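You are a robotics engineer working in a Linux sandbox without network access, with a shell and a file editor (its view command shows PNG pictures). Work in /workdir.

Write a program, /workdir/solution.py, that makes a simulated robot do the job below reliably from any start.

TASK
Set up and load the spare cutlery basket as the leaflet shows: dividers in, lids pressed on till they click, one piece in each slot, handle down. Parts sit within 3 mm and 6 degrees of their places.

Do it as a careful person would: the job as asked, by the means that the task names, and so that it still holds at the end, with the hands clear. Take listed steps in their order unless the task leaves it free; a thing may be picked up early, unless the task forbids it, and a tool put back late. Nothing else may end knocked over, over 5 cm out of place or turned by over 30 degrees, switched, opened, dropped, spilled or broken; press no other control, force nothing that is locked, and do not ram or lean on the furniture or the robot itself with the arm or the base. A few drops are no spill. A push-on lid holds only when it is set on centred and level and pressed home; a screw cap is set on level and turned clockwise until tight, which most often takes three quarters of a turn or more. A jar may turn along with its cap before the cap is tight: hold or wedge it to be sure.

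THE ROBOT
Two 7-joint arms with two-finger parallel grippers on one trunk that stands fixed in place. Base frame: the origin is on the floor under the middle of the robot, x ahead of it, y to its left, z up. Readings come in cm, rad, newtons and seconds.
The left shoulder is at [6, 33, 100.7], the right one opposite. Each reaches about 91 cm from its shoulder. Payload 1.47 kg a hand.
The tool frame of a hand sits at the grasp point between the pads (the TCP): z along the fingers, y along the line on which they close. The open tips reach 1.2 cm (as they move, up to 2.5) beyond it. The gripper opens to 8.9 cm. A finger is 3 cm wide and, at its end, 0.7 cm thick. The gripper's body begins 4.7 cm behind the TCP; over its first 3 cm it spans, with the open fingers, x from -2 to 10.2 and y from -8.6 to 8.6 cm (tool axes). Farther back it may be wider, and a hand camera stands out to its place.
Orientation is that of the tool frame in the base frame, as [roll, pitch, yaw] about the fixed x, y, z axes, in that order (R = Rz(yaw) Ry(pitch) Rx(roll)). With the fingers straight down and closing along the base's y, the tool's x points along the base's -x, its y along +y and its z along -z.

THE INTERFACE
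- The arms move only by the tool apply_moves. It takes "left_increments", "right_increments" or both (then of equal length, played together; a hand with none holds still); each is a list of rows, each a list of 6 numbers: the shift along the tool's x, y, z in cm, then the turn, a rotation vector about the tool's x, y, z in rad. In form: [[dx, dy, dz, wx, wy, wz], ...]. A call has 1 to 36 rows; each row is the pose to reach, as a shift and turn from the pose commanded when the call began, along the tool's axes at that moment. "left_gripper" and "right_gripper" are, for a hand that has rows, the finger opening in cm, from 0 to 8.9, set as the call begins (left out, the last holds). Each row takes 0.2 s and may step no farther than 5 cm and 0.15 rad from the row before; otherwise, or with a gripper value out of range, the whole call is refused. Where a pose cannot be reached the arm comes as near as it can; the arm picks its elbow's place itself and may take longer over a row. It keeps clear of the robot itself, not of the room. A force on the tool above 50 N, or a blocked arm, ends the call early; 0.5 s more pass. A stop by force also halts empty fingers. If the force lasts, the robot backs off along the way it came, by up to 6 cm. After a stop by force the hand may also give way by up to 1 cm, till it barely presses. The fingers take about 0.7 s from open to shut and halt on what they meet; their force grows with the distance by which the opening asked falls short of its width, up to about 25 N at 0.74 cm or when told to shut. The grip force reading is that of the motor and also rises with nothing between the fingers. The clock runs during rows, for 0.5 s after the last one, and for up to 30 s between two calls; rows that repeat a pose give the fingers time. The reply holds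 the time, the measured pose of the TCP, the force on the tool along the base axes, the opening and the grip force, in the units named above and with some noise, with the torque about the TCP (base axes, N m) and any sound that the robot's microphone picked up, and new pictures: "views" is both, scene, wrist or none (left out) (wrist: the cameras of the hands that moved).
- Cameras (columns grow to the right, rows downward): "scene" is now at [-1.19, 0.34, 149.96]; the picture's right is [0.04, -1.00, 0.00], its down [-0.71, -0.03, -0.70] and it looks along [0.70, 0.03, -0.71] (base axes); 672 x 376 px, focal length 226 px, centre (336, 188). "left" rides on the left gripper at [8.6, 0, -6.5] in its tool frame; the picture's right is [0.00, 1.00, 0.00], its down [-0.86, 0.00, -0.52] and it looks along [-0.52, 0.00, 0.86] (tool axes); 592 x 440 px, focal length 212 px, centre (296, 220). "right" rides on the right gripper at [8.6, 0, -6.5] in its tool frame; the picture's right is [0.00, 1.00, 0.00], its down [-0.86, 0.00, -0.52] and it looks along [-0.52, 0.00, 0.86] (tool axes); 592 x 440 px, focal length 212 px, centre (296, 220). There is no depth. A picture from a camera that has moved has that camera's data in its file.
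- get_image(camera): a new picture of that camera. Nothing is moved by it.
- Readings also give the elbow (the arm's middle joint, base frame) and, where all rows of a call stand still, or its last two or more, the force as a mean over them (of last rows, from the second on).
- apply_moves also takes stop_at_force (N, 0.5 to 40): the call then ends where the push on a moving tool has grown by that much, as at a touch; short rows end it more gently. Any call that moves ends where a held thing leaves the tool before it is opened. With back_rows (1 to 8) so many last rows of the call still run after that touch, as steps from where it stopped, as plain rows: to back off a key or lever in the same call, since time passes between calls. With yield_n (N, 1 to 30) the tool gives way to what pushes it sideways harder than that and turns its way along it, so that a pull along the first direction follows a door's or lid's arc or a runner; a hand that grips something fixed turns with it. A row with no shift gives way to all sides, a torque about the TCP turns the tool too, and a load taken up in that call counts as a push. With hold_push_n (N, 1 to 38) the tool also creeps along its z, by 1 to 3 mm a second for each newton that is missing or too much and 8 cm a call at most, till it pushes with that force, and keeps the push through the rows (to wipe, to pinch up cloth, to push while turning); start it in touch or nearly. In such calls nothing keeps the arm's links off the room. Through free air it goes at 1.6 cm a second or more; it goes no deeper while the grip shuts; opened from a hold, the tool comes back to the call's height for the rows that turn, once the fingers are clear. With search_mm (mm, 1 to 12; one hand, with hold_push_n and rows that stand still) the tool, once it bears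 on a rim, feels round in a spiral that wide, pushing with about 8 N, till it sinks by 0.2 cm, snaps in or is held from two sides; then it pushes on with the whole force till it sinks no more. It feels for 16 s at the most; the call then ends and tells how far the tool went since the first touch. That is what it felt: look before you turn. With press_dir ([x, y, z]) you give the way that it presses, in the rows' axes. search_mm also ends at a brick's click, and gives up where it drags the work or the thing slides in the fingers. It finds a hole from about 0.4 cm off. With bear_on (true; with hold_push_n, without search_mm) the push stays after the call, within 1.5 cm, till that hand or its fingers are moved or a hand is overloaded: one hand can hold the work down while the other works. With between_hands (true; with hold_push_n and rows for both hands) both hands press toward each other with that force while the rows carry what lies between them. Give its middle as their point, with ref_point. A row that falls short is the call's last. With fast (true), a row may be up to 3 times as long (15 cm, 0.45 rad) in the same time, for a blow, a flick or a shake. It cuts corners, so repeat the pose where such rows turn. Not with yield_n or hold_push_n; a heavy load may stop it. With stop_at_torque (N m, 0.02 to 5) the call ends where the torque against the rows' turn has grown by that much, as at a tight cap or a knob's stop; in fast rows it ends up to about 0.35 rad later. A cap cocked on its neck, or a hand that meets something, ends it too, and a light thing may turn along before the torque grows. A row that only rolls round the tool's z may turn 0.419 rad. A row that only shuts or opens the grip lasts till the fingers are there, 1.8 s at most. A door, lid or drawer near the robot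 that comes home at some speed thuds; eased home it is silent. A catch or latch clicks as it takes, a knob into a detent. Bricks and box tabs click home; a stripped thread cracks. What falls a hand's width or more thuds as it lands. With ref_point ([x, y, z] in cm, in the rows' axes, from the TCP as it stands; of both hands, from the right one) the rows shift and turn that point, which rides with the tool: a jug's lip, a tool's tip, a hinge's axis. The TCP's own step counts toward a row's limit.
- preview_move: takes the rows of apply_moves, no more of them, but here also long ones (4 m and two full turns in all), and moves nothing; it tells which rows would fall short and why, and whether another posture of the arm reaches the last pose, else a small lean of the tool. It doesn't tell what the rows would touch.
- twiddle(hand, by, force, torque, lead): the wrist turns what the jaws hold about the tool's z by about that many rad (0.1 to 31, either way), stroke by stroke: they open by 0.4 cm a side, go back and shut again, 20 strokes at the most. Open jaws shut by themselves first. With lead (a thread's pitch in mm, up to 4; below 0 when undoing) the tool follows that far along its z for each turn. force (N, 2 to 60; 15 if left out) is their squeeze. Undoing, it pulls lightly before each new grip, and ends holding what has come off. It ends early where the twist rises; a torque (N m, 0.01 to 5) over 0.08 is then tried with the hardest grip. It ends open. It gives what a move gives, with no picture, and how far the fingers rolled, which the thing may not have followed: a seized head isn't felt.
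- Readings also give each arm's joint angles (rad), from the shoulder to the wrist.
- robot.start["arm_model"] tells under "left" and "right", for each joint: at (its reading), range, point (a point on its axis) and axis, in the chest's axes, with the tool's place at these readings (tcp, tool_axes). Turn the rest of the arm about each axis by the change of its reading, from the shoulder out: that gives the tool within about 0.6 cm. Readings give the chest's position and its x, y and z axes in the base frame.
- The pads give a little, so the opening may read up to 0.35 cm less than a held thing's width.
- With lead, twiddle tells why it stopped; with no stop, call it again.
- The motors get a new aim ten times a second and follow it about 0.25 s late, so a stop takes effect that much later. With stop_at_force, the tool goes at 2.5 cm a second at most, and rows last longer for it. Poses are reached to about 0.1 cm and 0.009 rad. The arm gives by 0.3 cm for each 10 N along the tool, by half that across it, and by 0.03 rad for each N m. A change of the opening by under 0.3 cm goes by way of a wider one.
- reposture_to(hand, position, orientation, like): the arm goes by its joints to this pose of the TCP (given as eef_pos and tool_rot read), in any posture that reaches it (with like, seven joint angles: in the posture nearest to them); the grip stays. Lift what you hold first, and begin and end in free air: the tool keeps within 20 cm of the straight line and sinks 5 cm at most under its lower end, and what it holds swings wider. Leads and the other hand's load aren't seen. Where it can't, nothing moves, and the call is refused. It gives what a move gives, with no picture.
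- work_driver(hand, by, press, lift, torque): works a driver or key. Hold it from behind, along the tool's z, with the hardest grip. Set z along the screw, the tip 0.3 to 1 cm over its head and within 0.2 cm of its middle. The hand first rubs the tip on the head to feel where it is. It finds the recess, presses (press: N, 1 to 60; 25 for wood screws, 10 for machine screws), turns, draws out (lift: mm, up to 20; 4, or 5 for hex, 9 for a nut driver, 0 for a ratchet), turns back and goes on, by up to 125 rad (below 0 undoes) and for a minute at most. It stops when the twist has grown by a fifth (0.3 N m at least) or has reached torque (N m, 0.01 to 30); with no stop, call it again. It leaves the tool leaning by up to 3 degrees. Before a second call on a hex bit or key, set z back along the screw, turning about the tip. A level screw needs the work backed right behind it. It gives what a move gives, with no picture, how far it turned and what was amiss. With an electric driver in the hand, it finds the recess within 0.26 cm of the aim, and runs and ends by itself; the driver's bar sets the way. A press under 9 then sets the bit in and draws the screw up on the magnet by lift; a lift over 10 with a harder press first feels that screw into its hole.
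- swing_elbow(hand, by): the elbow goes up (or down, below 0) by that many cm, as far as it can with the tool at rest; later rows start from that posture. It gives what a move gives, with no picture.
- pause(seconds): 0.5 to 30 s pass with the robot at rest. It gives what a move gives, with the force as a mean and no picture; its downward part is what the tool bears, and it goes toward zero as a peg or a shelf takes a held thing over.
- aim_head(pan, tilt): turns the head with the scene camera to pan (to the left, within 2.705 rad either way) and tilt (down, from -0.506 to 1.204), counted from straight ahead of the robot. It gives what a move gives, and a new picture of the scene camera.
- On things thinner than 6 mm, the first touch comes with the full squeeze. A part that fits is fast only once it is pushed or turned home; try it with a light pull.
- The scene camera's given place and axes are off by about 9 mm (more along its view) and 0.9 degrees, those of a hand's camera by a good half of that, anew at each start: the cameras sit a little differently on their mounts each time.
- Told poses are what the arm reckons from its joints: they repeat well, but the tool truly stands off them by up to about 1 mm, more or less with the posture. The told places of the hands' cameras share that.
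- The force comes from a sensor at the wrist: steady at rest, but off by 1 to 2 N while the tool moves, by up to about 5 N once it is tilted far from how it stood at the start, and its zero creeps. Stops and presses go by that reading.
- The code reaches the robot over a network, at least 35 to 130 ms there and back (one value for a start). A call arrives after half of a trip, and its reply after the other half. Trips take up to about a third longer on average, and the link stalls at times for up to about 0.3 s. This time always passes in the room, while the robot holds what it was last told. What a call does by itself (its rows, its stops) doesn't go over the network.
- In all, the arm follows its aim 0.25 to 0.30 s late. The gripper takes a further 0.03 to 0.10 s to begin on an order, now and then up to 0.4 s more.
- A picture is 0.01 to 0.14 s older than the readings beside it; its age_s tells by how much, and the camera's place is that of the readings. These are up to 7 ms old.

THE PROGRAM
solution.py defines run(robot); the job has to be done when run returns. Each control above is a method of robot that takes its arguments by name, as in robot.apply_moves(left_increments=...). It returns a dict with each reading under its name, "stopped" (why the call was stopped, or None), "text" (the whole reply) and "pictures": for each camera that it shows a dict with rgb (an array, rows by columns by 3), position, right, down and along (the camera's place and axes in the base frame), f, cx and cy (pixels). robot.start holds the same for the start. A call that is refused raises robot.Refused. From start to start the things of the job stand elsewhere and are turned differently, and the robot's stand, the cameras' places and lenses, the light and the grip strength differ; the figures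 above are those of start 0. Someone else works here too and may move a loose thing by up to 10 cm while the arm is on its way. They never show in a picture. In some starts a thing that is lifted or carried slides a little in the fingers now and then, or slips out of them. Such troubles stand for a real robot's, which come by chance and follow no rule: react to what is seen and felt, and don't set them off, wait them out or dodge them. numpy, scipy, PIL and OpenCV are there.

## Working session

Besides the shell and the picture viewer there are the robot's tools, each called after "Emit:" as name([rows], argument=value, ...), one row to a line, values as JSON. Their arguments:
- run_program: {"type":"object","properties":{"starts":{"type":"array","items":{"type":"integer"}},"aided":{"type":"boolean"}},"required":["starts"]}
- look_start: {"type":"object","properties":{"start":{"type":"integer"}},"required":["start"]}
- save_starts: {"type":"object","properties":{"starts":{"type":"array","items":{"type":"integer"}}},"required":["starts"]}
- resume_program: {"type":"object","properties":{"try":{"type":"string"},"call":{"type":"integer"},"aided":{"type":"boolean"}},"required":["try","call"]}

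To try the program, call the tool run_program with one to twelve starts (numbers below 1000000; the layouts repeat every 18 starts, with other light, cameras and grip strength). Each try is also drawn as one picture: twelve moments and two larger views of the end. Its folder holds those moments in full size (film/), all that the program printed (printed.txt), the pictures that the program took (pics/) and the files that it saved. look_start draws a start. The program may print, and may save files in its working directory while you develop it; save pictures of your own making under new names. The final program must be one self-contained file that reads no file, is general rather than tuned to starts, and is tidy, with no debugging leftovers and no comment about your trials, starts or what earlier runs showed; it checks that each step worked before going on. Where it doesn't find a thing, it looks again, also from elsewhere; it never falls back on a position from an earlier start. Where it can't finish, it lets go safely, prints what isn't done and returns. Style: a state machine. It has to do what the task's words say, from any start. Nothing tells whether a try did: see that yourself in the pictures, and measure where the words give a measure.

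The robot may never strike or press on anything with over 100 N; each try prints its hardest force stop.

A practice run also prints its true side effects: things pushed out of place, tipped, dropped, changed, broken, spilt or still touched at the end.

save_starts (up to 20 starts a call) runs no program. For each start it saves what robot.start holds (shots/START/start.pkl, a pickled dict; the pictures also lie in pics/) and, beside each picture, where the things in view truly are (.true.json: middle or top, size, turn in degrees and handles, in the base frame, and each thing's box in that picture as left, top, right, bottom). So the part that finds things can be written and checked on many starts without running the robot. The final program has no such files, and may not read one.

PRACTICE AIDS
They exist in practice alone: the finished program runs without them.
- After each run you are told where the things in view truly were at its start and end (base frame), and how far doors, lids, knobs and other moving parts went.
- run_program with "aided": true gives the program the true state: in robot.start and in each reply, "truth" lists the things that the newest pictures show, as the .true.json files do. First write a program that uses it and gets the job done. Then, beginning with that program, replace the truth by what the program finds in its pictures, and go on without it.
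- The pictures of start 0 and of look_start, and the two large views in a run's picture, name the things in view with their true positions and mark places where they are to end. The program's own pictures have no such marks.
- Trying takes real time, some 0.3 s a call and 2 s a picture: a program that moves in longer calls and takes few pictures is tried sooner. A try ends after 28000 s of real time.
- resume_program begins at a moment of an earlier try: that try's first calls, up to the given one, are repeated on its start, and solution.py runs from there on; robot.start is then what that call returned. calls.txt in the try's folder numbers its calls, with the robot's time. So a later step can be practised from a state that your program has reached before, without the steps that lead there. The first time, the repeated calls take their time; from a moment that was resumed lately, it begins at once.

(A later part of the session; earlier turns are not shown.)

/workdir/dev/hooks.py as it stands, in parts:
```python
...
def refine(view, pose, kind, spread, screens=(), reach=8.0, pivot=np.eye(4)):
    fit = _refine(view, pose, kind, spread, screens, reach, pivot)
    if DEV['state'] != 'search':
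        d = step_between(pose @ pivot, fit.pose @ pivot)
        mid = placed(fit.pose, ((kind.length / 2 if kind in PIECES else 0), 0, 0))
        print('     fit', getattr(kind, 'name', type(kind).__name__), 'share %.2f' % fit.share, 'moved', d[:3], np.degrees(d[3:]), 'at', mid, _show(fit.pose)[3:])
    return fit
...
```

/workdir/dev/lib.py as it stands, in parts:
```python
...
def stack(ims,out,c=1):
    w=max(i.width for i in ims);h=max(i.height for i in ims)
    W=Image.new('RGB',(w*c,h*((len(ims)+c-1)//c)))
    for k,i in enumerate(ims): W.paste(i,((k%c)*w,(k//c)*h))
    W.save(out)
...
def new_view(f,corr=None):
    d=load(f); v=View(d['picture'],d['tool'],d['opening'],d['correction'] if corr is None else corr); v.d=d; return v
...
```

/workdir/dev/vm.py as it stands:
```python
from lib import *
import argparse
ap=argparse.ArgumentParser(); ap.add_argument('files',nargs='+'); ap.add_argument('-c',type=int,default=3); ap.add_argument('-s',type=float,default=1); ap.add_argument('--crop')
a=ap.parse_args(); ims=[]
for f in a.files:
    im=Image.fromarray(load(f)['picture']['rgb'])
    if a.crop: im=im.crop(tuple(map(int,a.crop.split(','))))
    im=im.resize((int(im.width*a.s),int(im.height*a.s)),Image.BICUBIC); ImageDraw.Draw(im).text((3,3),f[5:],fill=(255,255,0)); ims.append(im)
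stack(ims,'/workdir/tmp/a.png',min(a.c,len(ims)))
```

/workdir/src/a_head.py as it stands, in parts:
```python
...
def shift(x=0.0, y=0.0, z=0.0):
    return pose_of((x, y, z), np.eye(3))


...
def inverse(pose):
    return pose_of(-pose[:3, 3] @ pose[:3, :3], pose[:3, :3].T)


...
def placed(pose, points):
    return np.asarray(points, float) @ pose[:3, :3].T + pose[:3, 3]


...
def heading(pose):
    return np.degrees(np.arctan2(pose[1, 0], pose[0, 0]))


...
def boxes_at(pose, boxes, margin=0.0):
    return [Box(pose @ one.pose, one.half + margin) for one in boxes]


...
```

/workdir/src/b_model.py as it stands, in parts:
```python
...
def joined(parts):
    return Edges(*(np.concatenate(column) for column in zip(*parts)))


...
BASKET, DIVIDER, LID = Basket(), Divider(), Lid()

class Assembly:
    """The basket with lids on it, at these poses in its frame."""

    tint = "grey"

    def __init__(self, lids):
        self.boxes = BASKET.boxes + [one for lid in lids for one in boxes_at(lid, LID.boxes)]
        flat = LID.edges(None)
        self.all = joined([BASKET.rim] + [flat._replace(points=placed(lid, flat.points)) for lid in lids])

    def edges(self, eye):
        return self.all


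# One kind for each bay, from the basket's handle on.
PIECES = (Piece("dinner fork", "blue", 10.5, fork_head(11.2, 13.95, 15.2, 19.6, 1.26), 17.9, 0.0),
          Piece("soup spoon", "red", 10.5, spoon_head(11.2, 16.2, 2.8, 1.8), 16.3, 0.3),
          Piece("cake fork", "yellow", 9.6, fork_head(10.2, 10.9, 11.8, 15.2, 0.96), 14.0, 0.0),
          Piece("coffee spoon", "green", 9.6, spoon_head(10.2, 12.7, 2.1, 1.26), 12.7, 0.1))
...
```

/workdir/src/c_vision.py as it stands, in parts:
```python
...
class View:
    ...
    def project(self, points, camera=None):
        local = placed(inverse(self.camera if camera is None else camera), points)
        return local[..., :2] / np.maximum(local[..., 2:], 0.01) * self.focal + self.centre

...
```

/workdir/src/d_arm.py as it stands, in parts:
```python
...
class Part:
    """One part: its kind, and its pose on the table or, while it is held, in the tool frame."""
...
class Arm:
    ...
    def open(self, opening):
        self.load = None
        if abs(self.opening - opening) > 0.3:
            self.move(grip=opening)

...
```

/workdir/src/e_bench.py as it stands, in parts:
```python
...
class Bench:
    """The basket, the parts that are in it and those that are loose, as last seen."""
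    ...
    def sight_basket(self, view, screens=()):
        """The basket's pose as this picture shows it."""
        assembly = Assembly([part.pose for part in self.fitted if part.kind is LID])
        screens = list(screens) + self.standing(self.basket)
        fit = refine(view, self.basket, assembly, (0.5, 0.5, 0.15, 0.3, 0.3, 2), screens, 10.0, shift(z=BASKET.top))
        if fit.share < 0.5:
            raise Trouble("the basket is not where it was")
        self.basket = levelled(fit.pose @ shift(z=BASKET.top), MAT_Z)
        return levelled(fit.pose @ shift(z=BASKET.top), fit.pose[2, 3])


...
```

View /workdir/tmp/a.png

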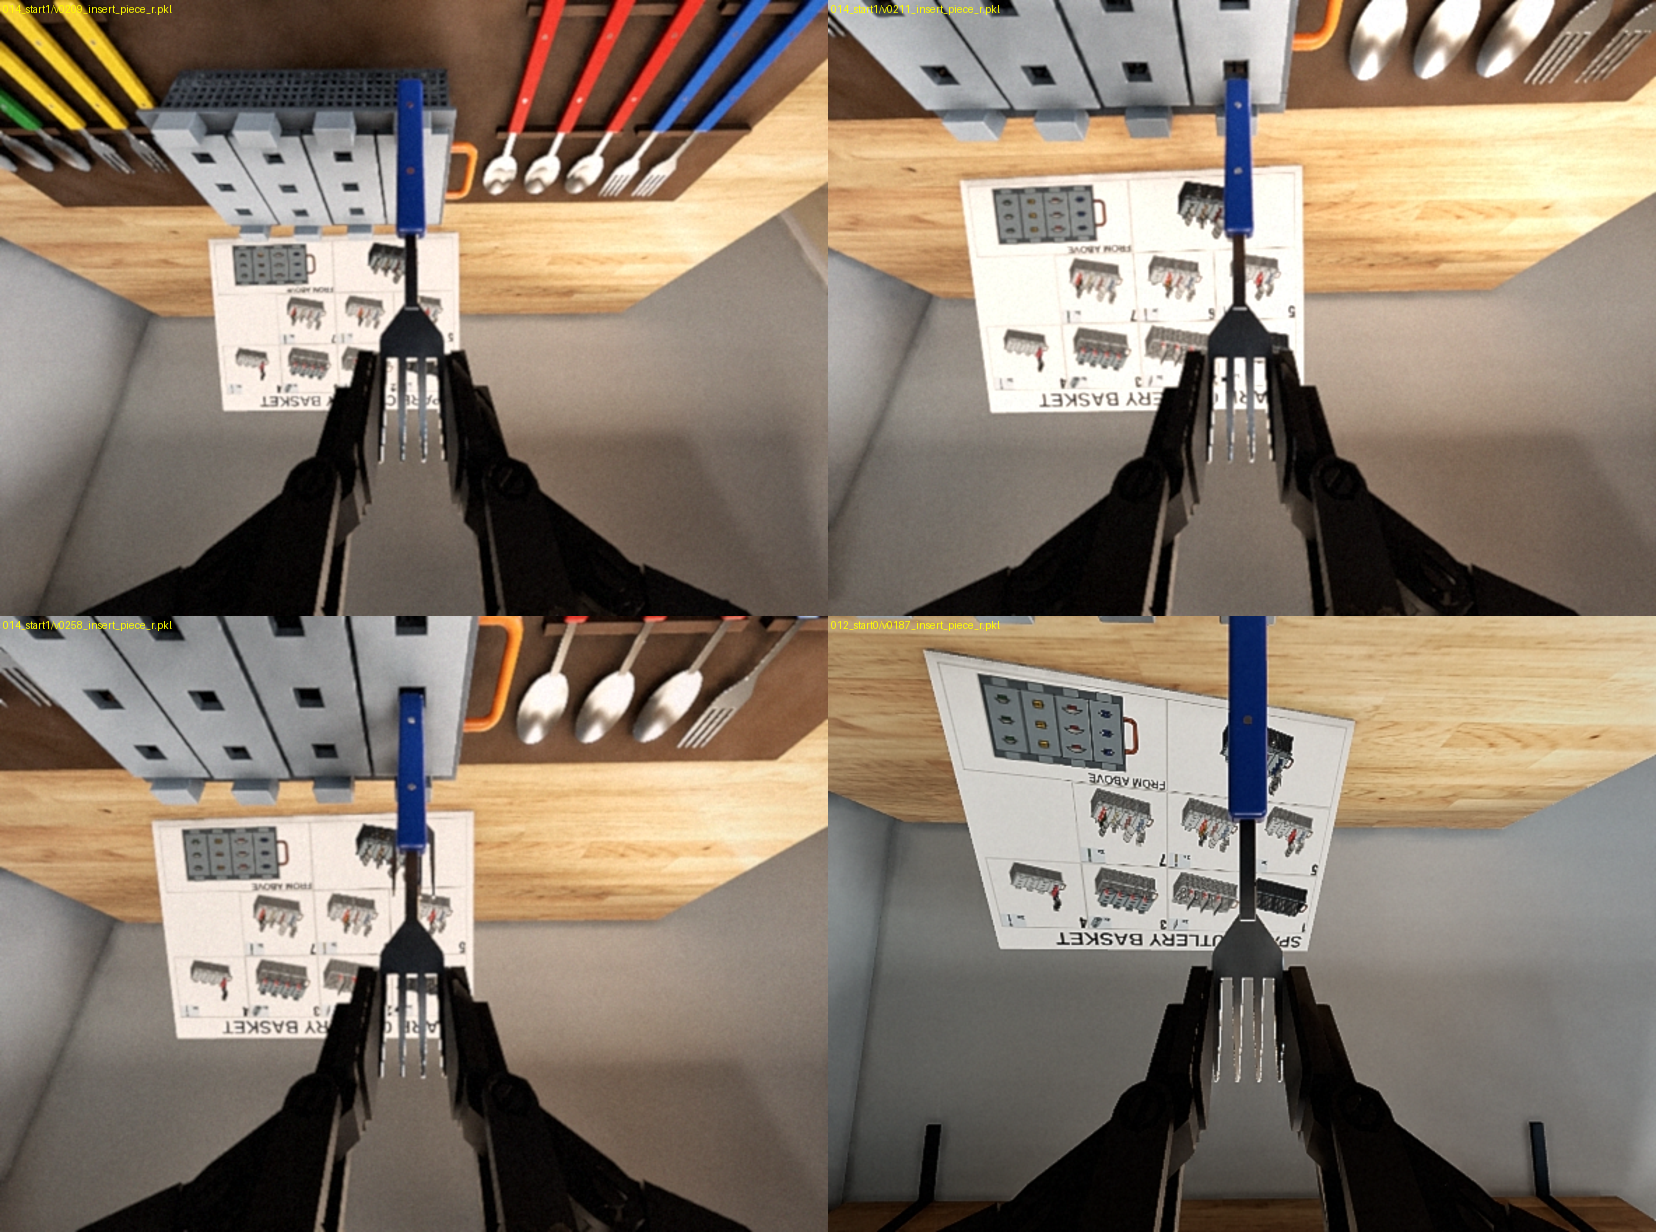

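```bash
cd /workdir; export OMP_NUM_THREADS=1; cat > tmp/z1.py <<'EOF'
import sys; sys.path.insert(0,'/workdir/dev')
from lib import *
ims=[]
for f in sys.argv[1:]:
    v=new_view(f); L=v.d['load']; kind=[p for p in PIECES if p.name==L[1]][0]; p=v.tool@L[2]
    cc=v.project(p[:3,3][None])[0].astype(int)
    crop=(cc[0]-20,cc[1]-16,cc[0]+20,cc[1]+130)
    im=Image.fromarray(v.d['picture']['rgb']).crop(crop).resize((40*7,146*7),Image.BICUBIC)
    ImageDraw.Draw(im).text((3,3),f[5:22],fill=(255,255,0)); ims.append(im)
stack(ims,'/workdir/tmp/a.png',len(ims))
EOF
python3 tmp/z1.py runs/014_start1/v0209* runs/014_start1/v0211* runs/014_start1/v0213* runs/014_start1/v0258* runs/012_start1/v0319* runs/012_start1/v0321*
```

```text
(no output)
```

View /workdir/tmp/a.png

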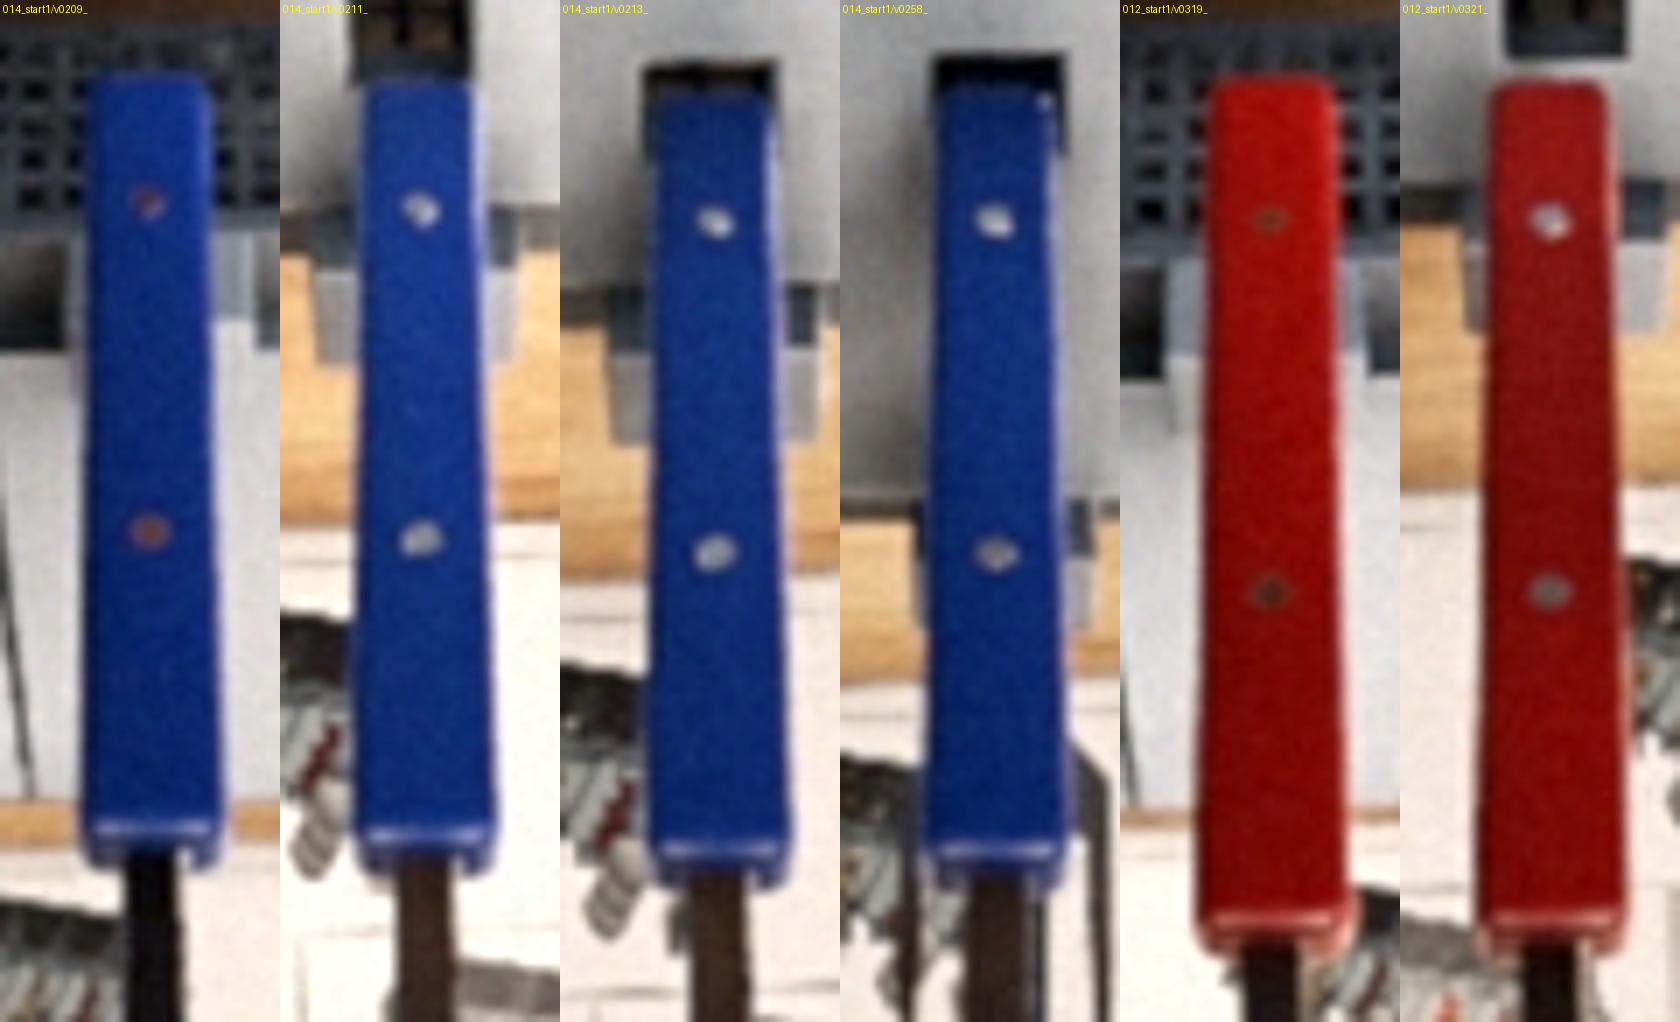

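```bash
cd /workdir; export OMP_NUM_THREADS=1; ls runs/014_start0/v*insert_div* runs/014_start17/v*set_lid* runs/014_start6/v*find_b*; grep -n -A14 "== set_lid" runs/014_start17/printed.txt | cut -c1-200 | head -70; python3 dev/vm.py runs/014_start0/v00{39,41}* runs/014_start1/v00{39,41}* $(ls runs/014_start17/v*set_lid* | head -2) runs/014_start1/v0092* $(ls runs/014_start6/v*set_lid* | tail -2) -c 3 -s 1
```

```text
runs/014_start0/v0036_insert_divider_r.pkl
runs/014_start0/v0038_insert_divider_r.pkl
runs/014_start0/v0042_insert_divider_r.pkl
runs/014_start0/v0044_insert_divider_r.pkl
runs/014_start0/v0048_insert_divider_r.pkl
runs/014_start0/v0050_insert_divider_r.pkl
runs/014_start0/v0054_insert_divider_r.pkl
runs/014_start0/v0056_insert_divider_r.pkl
runs/014_start0/v0060_insert_divider_r.pkl
runs/014_start0/v0062_insert_divider_r.pkl
runs/014_start0/v0070_insert_divider_r.pkl
runs/014_start0/v0072_insert_divider_r.pkl
runs/014_start0/v0076_insert_divider_r.pkl
runs/014_start0/v0078_insert_divider_r.pkl
runs/014_start0/v0082_insert_divider_r.pkl
runs/014_start0/v0084_insert_divider_r.pkl
runs/014_start0/v0088_insert_divider_r.pkl
runs/014_start0/v0090_insert_divider_r.pkl
runs/014_start0/v0094_insert_divider_r.pkl
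runs/014_start0/v0096_insert_divider_r.pkl
runs/014_start17/v0092_set_lid_l.pkl
runs/014_start17/v0120_set_lid_l.pkl
runs/014_start6/v0004_find_basket_r.pkl
runs/014_start6/v0154_find_basket_r.pkl
runs/014_start6/v0158_find_basket_l.pkl
183:== set_lid lid 1 (call 89, cpu 29, real 270)
184-  90 t181 l rep  [71.5, 11.8, 94.27] F [0.0, 1.1, -0.2] w 2.79 q [0.4, 0.5, -0.0, 1.5, -0.1, 0.8, 0.4]
185-  91 t184 l app 4 [71.53, 11.67, 89.31] F [0.5, 0.8, -0.1] w 2.79 q [0.4, 0.6, -0.0, 1.5, -0.1, 0.7, 0.4]
186-  look v0092_set_lid_l.pkl
187-     T slotted lid [79.1, 11.7, 86.6] -90.0 1 [85.4, 87.8]
188-     HELD lid truth - model [ 0.24  0.11 -0.2 ] truth -90.0 1 model [ 0.09  0.12 -0.66]
189-     fit lid share 0.67 moved [ 0.07 -0.19 -0.11] [-0.54 -0.45  1.18] at [78.95 11.52 85.65] [-0.46 -0.33  0.52]
190-     fit Assembly share 0.98 moved [0.01 0.18 0.04] [ 0.01 -0.02  0.67] at [78.83  2.83 74.84] [ 0.01 -0.02  0.29]
191-  93 t185 l app 3 [71.47, 11.86, 87.51] F [0.4, 0.2, -0.5] w 2.79 q [0.4, 0.6, -0.1, 1.6, -0.1, 0.6, 0.4]
192-  94 t188 l app 15 [71.45, 11.9, 87.15] F [0.2, 0.4, 0.8] w 2.79 q [0.4, 0.6, -0.1, 1.6, -0.1, 0.6, 0.4] stopped in row 11 (left hand): the force on the tool changed by as much as was asked; the c
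193-  95 t189 l app 1 [71.45, 11.95, 87.1] F [0.1, 0.9, -0.1] w 4.41 q [0.4, 0.6, -0.0, 1.6, -0.1, 0.6, 0.4]
194-  96 t191 l app 4 [71.34, 11.96, 93.46] F [0.0, 0.5, -0.5] w 4.41 q [0.4, 0.5, -0.0, 1.5, -0.1, 0.8, 0.4]
195-== press_lid lid 1 (call 96, cpu 29, real 287)
196-  look v0097_press_lid_l.pkl
197-     T slotted lid [78.9, 12.2, 84.3] -90.0 13 [82.6, 86.0]
--
245:== set_lid lid 1 (call 116, cpu 39, real 340)
246-  117 t230 l app 3 [55.18, 25.49, 89.61] F [0.6, 0.9, -0.7] w 2.79 q [-0.0, 0.1, 0.1, 2.3, 0.5, 0.7, -1.3]
247-  118 t233 l rep  [71.17, 11.53, 94.28] F [-0.2, 0.6, -0.3] w 2.79 q [0.4, 0.5, -0.1, 1.5, -0.1, 0.8, 0.4]
248-  119 t234 l app 4 [71.1, 11.52, 89.45] F [0.4, 0.2, 2.6] w 2.79 q [0.4, 0.6, -0.1, 1.6, -0.1, 0.7, 0.5]
249-  look v0120_set_lid_l.pkl
250-     T slotted lid [78.9, 12.1, 84.3] -90.0 11 [82.7, 86.0]
251-     HELD lid truth - model [ 0.44  0.54 -2.71] truth -90.0 11 model [ 0.19 -0.51  0.24]
252-     fit lid share 0.76 moved [ 0.03 -0.19 -0.02] [-0.14  0.62  0.4 ] at [78.48 11.41 85.81] [0.05 0.11 0.64]
253-     fit Assembly share 0.97 moved [0.37 0.03 0.05] [ 0.03 -0.   -0.09] at [78.85  2.62 74.85] [ 0.03 -0.    0.29]
254-  121 t236 l app 3 [71.54, 11.38, 89.3] F [-7.5, 0.5, 20.5] w 2.79 q [0.4, 0.6, -0.1, 1.6, -0.1, 0.6, 0.4]
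255-  122 t238 l app 34 [71.65, 11.38, 89.29] F [-0.1, 0.3, 1.4] w 2.79 q [0.4, 0.6, -0.1, 1.6, -0.1, 0.6, 0.4] stopped in row 7 (left hand): the force on the tool changed by as much as was asked; the
256-  123 t239 l app 1 [71.65, 11.4, 89.24] F [-0.2, 0.6, 0.1] w 4.41 q [0.4, 0.6, -0.1, 1.6, -0.1, 0.6, 0.4]
257-  124 t240 l app 3 [71.41, 11.82, 93.34] F [0.0, 0.7, -0.1] w 4.41 q [0.4, 0.5, -0.1, 1.5, -0.1, 0.8, 0.4]
258-== press_lid lid 1 (call 124, cpu 40, real 362)
259-  look v0125_press_lid_l.pklTraceback (most recent call last):
  File "/workdir/dev/vm.py", line 6, in <module>
    im=Image.fromarray(load(f)['picture']['rgb'])
                       ~~~~^^^
  File "/workdir/dev/lib.py", line 11, in load
    def load(f): return pickle.load(open(glob.glob(f)[0],'rb'))
                                         ~~~~~~~~~~~~^^^
IndexError: list index out of range
```

```bash
cd /workdir; export OMP_NUM_THREADS=1; python3 dev/vm.py runs/014_start0/v00{36,38}* runs/014_start1/v00{39,41}* runs/014_start17/v0092* runs/014_start1/v0092* $(ls runs/014_start1/v*set_lid* | tail -3) -c 3 -s 1
```

```text
(no output)
```

View /workdir/tmp/a.png

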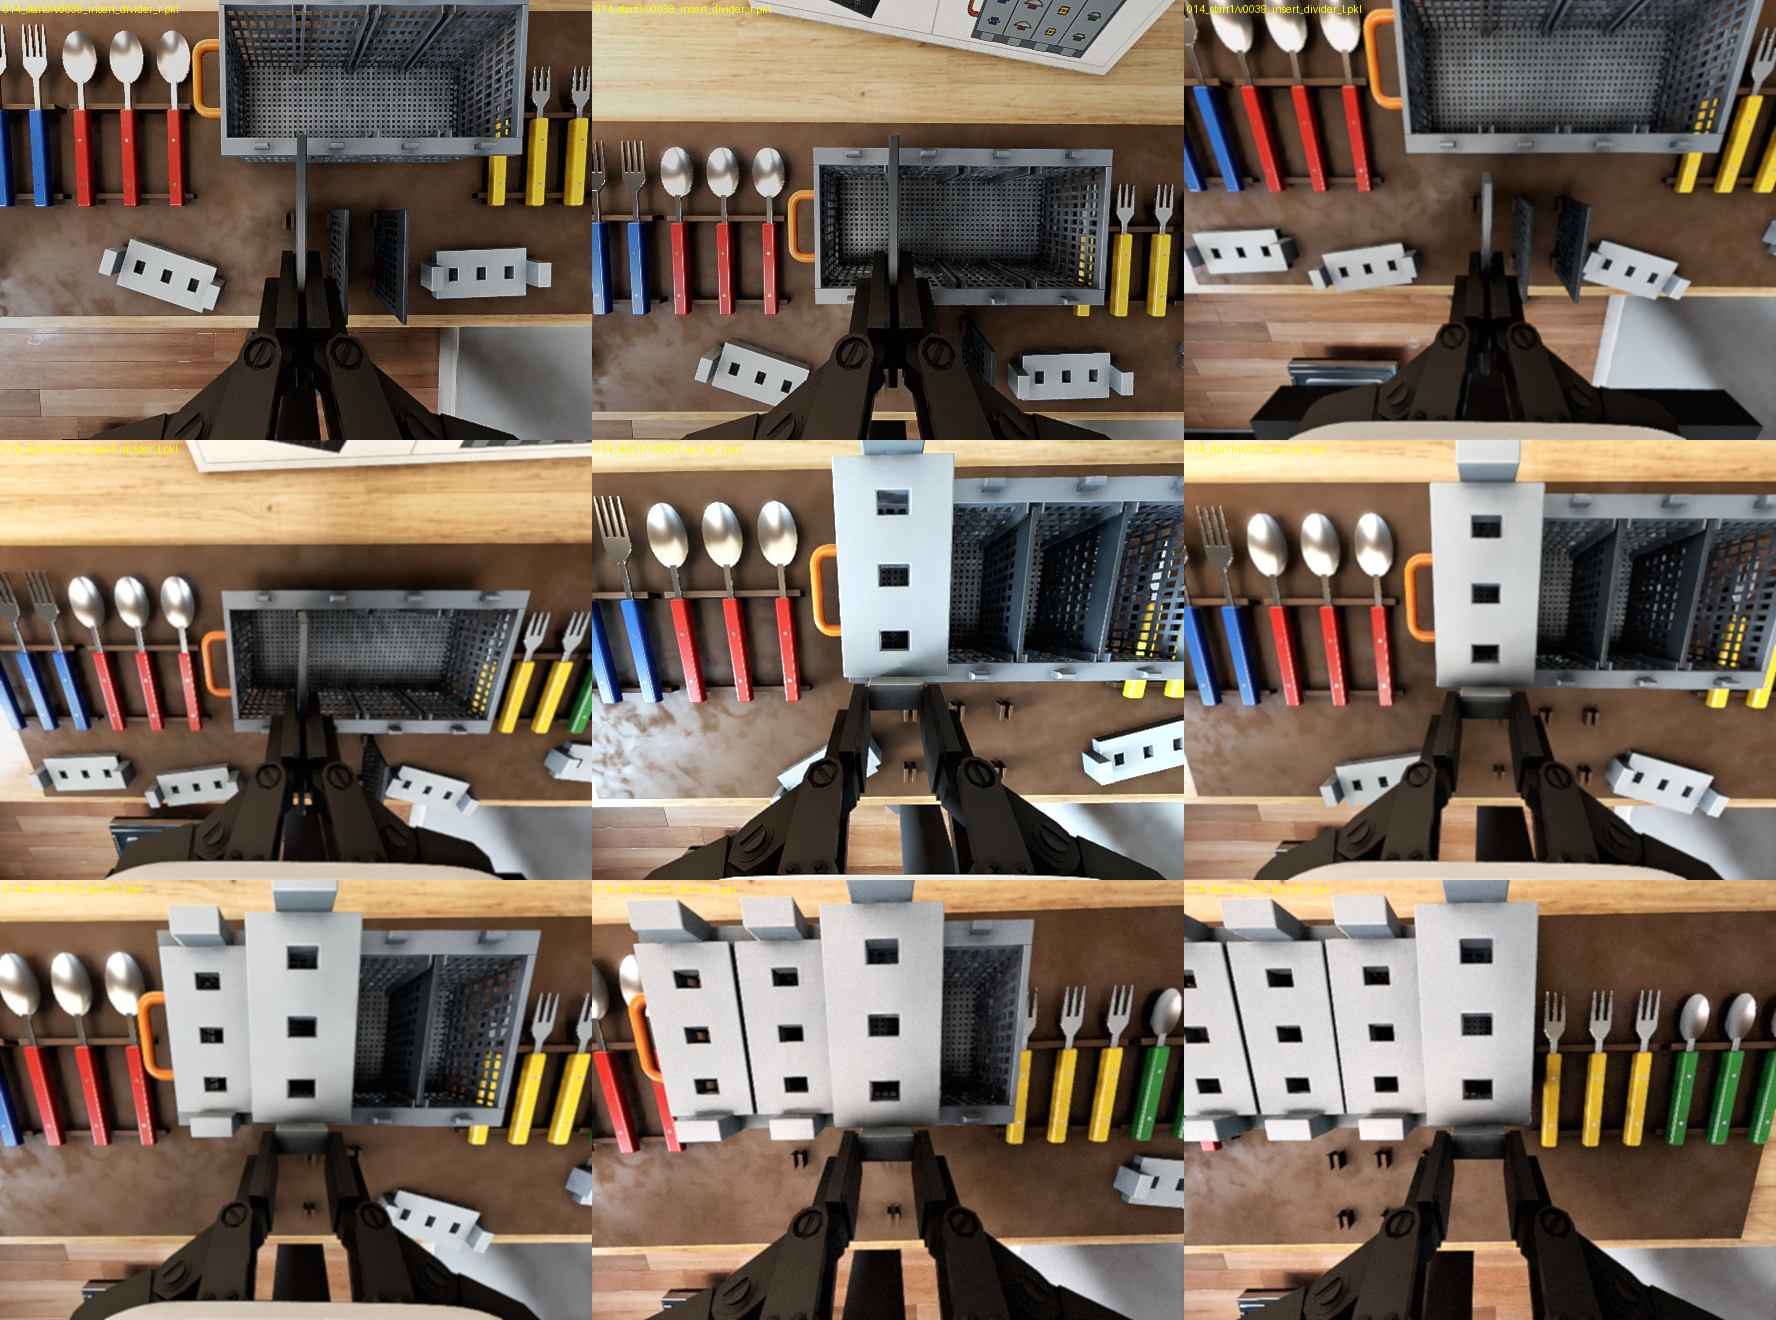

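```bash
cd /workdir; export OMP_NUM_THREADS=1; python3 - <<'EOF'
import re
p='src/b_model.py'; s=open(p).read()
old=s[s.index('class Assembly:'):s.index('# One kind for each bay')]
new='''class Assembly:
    """The basket with the dividers and lids that are in it, as (kind, pose in its frame)."""

    tint = "grey"

    def __init__(self, parts):
        self.boxes, edges = list(BASKET.boxes), [BASKET.rim]
        for kind, pose in parts:
            own = kind.edges(None)
            self.boxes += boxes_at(pose, kind.boxes)
            edges.append(own._replace(points=placed(pose, own.points)))
        self.all = joined(edges)

    def edges(self, eye):
        return self.all


'''
open(p,'w').write(s.replace(old,new))
p='src/e_bench.py'; s=open(p).read()
s=s.replace("Assembly([part.pose for part in self.fitted if part.kind is LID])","Assembly([(part.kind, part.pose) for part in self.fitted if part.kind not in PIECES])")
open(p,'w').write(s)
EOF
cat > dev/bench.py <<'EOF'
"""Offline check of basket and held-lid fits against truth."""
from lib import *
K={'divider':DIVIDER,'lid':LID,**{p.name:p for p in PIECES}}
def bench_of(v):
    b=Bench(); b.basket=v.d['basket'].copy(); b.fitted=[Part(K[x[1]],x[2]) for x in v.d['fitted'][1]]; return b
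def truth(v,name,near):
    c=[t for t in v.d['truth'] if name in t['name']]
    return min(c,key=lambda t:np.linalg.norm(np.array(t['centre'])-near)) if c else None
def load_of(v):
    L=v.d['load']; return None if L[0]!='P' else Part(K[L[1]],L[2])
if __name__=='__main__':
    for f in sorted(glob.glob('/workdir/runs/01[2-9]*/v*set_lid*')):
        v=new_view(f); b=bench_of(v); L=load_of(v); p=v.tool@L.pose
        fit=refine(v,p,LID,(0.4,0.2,0.3,1,5,1),(),10,shift(*placed(inverse(L.pose),(0,0,1.5))))
        mid=placed(fit.pose,(0,0,1.1)); t=truth(v,'lid',mid)
        b0=b.basket.copy()
        B=b.sight_basket(v,boxes_at(fit.pose,LID.boxes,.15)); tb=truth(v,'basket',B[:3,3]+(0,0,4))
        bc=placed(B,(0,(15.9-12.47)/2,0))
        print(f[14:],v.d['label'],'lid t-fit',np.round(t['centre']-mid,2),'t-prior',np.round(t['centre']-placed(p,(0,0,1.1)),2),'yaw %.1f sh %.2f'%(heading(fit.pose),fit.share),'| basket',None if tb is None else (np.round(tb['centre'][:2]-B[:2,3],2),np.round(tb['centre'][:2]-b0[:2,3],2)),'yaw %.1f %.1f'%(heading(B),heading(b0)))
EOF
cd dev; python3 bench.py
```

```text
012_start0/v0087_set_lid_l.pkl lid 1 lid t-fit [ 0.25  0.01 -0.04] t-prior [ 0.07  0.21 -0.11] yaw 1.3 sh 0.75 | basket (array([0.2 , 0.05]), array([-0.07,  0.05])) yaw -0.0 0.1
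012_start0/v0109_set_lid_r.pkl lid 2 lid t-fit [ 0.09  0.11 -0.16] t-prior [ 0.01  0.04 -0.18] yaw -0.2 sh 0.70 | basket (array([-0.1 ,  0.07]), array([0.2 , 0.02])) yaw 0.0 -0.2
012_start0/v0130_set_lid_r.pkl lid 3 lid t-fit [ 0.08 12.13 -3.08] t-prior [ 0.01 12.07 -3.11] yaw 0.2 sh 0.86 | basket (array([-0.04,  0.06]), array([-0.05,  0.09])) yaw 0.0 0.1
012_start0/v0151_set_lid_r.pkl lid 4 lid t-fit [ 0.07 18.17 -3.14] t-prior [ 0.02 18.08 -3.19] yaw -0.3 sh 0.69 | basket (array([-0.1 ,  0.05]), array([-0.1 ,  0.05])) yaw 0.3 0.1
012_start1/v0092_set_lid_l.pkl lid 1 lid t-fit [ 0.08 -0.13 -0.09] t-prior [-0.14  0.02 -0.28] yaw -0.3 sh 0.67 | basket (array([ 0.23, -0.13]), array([0.12, 0.01])) yaw -0.6 -0.3
012_start1/v0114_set_lid_r.pkl lid 2 lid t-fit [ 0.14  5.93 -3.13] t-prior [ 0.14  5.83 -3.12] yaw -0.9 sh 0.70 | basket (array([ 0.17, -0.1 ]), array([ 0.16, -0.12])) yaw -0.4 -0.7
012_start1/v0135_set_lid_r.pkl lid 3 lid t-fit [ 0.14 12.01 -3.13] t-prior [ 0.11 11.91 -3.16] yaw -0.3 sh 0.71 | basket (array([0.23, 0.01]), array([0.21, 0.01])) yaw -0.5 -0.4
012_start1/v0155_set_lid_r.pkl lid 4 lid t-fit [ 0.3  17.95 -3.  ] t-prior [ 0.23 17.9  -3.09] yaw -0.1 sh 0.73 | basket (array([ 0.18, -0.01]), array([0.16, 0.  ])) yaw -0.4 -0.4
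012_start12/v0093_set_lid_l.pkl lid 1 lid t-fit [-0.01 -0.14  0.01] t-prior [ 0.02  0.08 -0.02] yaw 0.7 sh 0.79 | basket (array([-0.01, -0.17]), array([-0.1 ,  0.02])) yaw -0.2 0.1
012_start12/v0114_set_lid_l.pkl lid 2 lid t-fit [-0.01  5.64 -2.98] t-prior [ 0.15  5.83 -3.1 ] yaw -0.2 sh 0.79 | basket (array([-0.05, -0.22]), array([-0.06, -0.16])) yaw -0.3 -0.3
012_start12/v0136_set_lid_l.pkl lid 3 lid t-fit [-0.05 11.58 -3.02] t-prior [ 0.08 11.76 -3.09] yaw 0.4 sh 0.83 | basket (array([-0.  , -0.17]), array([-0.01, -0.15])) yaw -0.3 -0.3
012_start12/v0157_set_lid_r.pkl lid 4 lid t-fit [ 0.21 17.97 -3.14] t-prior [ 0.12 17.92 -3.21] yaw -0.4 sh 0.72 | basket (array([-0.02,  0.  ]), array([-0.02, -0.15])) yaw 0.1 -0.2
012_start6/v0089_set_lid_r.pkl lid 1 lid t-fit [ 0.02  0.04 -0.1 ] t-prior [ 0.15  0.07 -0.14] yaw -1.1 sh 0.77 | basket (array([0.23, 0.01]), array([ 0.09, -0.09])) yaw -0.8 -0.7
012_start6/v0111_set_lid_r.pkl lid 2 lid t-fit [ 0.14  6.   -2.92] t-prior [ 0.24  6.05 -3.02] yaw -0.7 sh 0.79 | basket (array([0.17, 0.01]), array([0.24, 0.03])) yaw -0.9 -0.9
012_start6/v0132_set_lid_l.pkl lid 3 lid t-fit [ 0.39 12.21 -2.99] t-prior [ 0.29 12.07 -3.04] yaw -0.8 sh 0.80 | basket (array([0.19, 0.17]), array([ 0.18, -0.01])) yaw -0.3 -0.7
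012_start6/v0154_set_lid_r.pkl lid 4 lid t-fit [ 0.09 18.26 -3.12] t-prior [ 0.2  18.19 -3.14] yaw -0.8 sh 0.76 | basket (array([0.13, 0.03]), array([0.26, 0.17])) yaw -0.7 -0.2
014_start1/v0092_set_lid_l.pkl lid 1 lid t-fit [ 0.09 -0.17 -0.04] t-prior [-0.07 -0.03 -0.3 ] yaw -0.4 sh 0.72 | basket (array([ 0.23, -0.14]), array([ 0.11, -0.07])) yaw -0.7 -0.4
014_start1/v0133_set_lid_l.pkl lid 2 lid t-fit [ 0.01  5.85 -2.93] t-prior [ 0.12  6.   -3.03] yaw -0.7 sh 0.72 | basket (array([ 0.19, -0.12]), array([ 0.11, -0.05])) yaw -0.8 -0.5
014_start1/v0155_set_lid_r.pkl lid 3 lid t-fit [ 0.27 12.01 -3.12] t-prior [ 0.15 12.   -3.13] yaw -0.4 sh 0.70 | basket (array([0.24, 0.  ]), array([ 0.25, -0.05])) yaw -0.4 -0.8
014_start1/v0175_set_lid_r.pkl lid 4 lid t-fit [ 0.25 18.07 -3.03] t-prior [ 0.22 18.01 -3.11] yaw -0.2 sh 0.72 | basket (array([ 0.17, -0.01]), array([0.16, 0.  ])) yaw -0.3 -0.4
014_start17/v0092_set_lid_l.pkl lid 1 lid t-fit [ 0.16  0.17 -0.15] t-prior [ 0.24  0.11 -0.2 ] yaw 0.5 sh 0.67 | basket (array([-0.03,  0.12]), array([-0.02, -0.15])) yaw 0.3 -0.4
014_start17/v0120_set_lid_l.pkl lid 1 lid t-fit [ 0.42  0.69 -2.61] t-prior [ 0.44  0.54 -2.71] yaw 0.6 sh 0.76 | basket (array([-0.05,  0.11]), array([ 0.32, -0.08])) yaw 0.3 0.4
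014_start6/v0089_set_lid_r.pkl lid 1 lid t-fit [ 0.06  0.06 -0.18] t-prior [ 0.12  0.1  -0.22] yaw -0.5 sh 0.73 | basket (array([0.26, 0.02]), array([ 0.12, -0.07])) yaw -0.6 -0.6
014_start6/v0111_set_lid_r.pkl lid 2 lid t-fit [ 0.17  6.04 -2.95] t-prior [ 0.24  6.03 -3.1 ] yaw -1.2 sh 0.76 | basket (array([0.16, 0.08]), array([0.24, 0.06])) yaw -0.8 -0.7
014_start6/v0132_set_lid_l.pkl lid 3 lid t-fit [ 0.19 12.07 -3.09] t-prior [ 0.13 12.02 -3.12] yaw -0.2 sh 0.84 | basket (array([0.19, 0.12]), array([0.25, 0.02])) yaw -0.2 -0.7Traceback (most recent call last):
  File "/workdir/dev/bench.py", line 17, in <module>
    B=b.sight_basket(v,boxes_at(fit.pose,LID.boxes,.15)); tb=truth(v,'basket',B[:3,3]+(0,0,4))
  File "/workdir/src/e_bench.py", line 55, in sight_basket
    raise Trouble("the basket is not where it was")
lib.Trouble: the basket is not where it was
```

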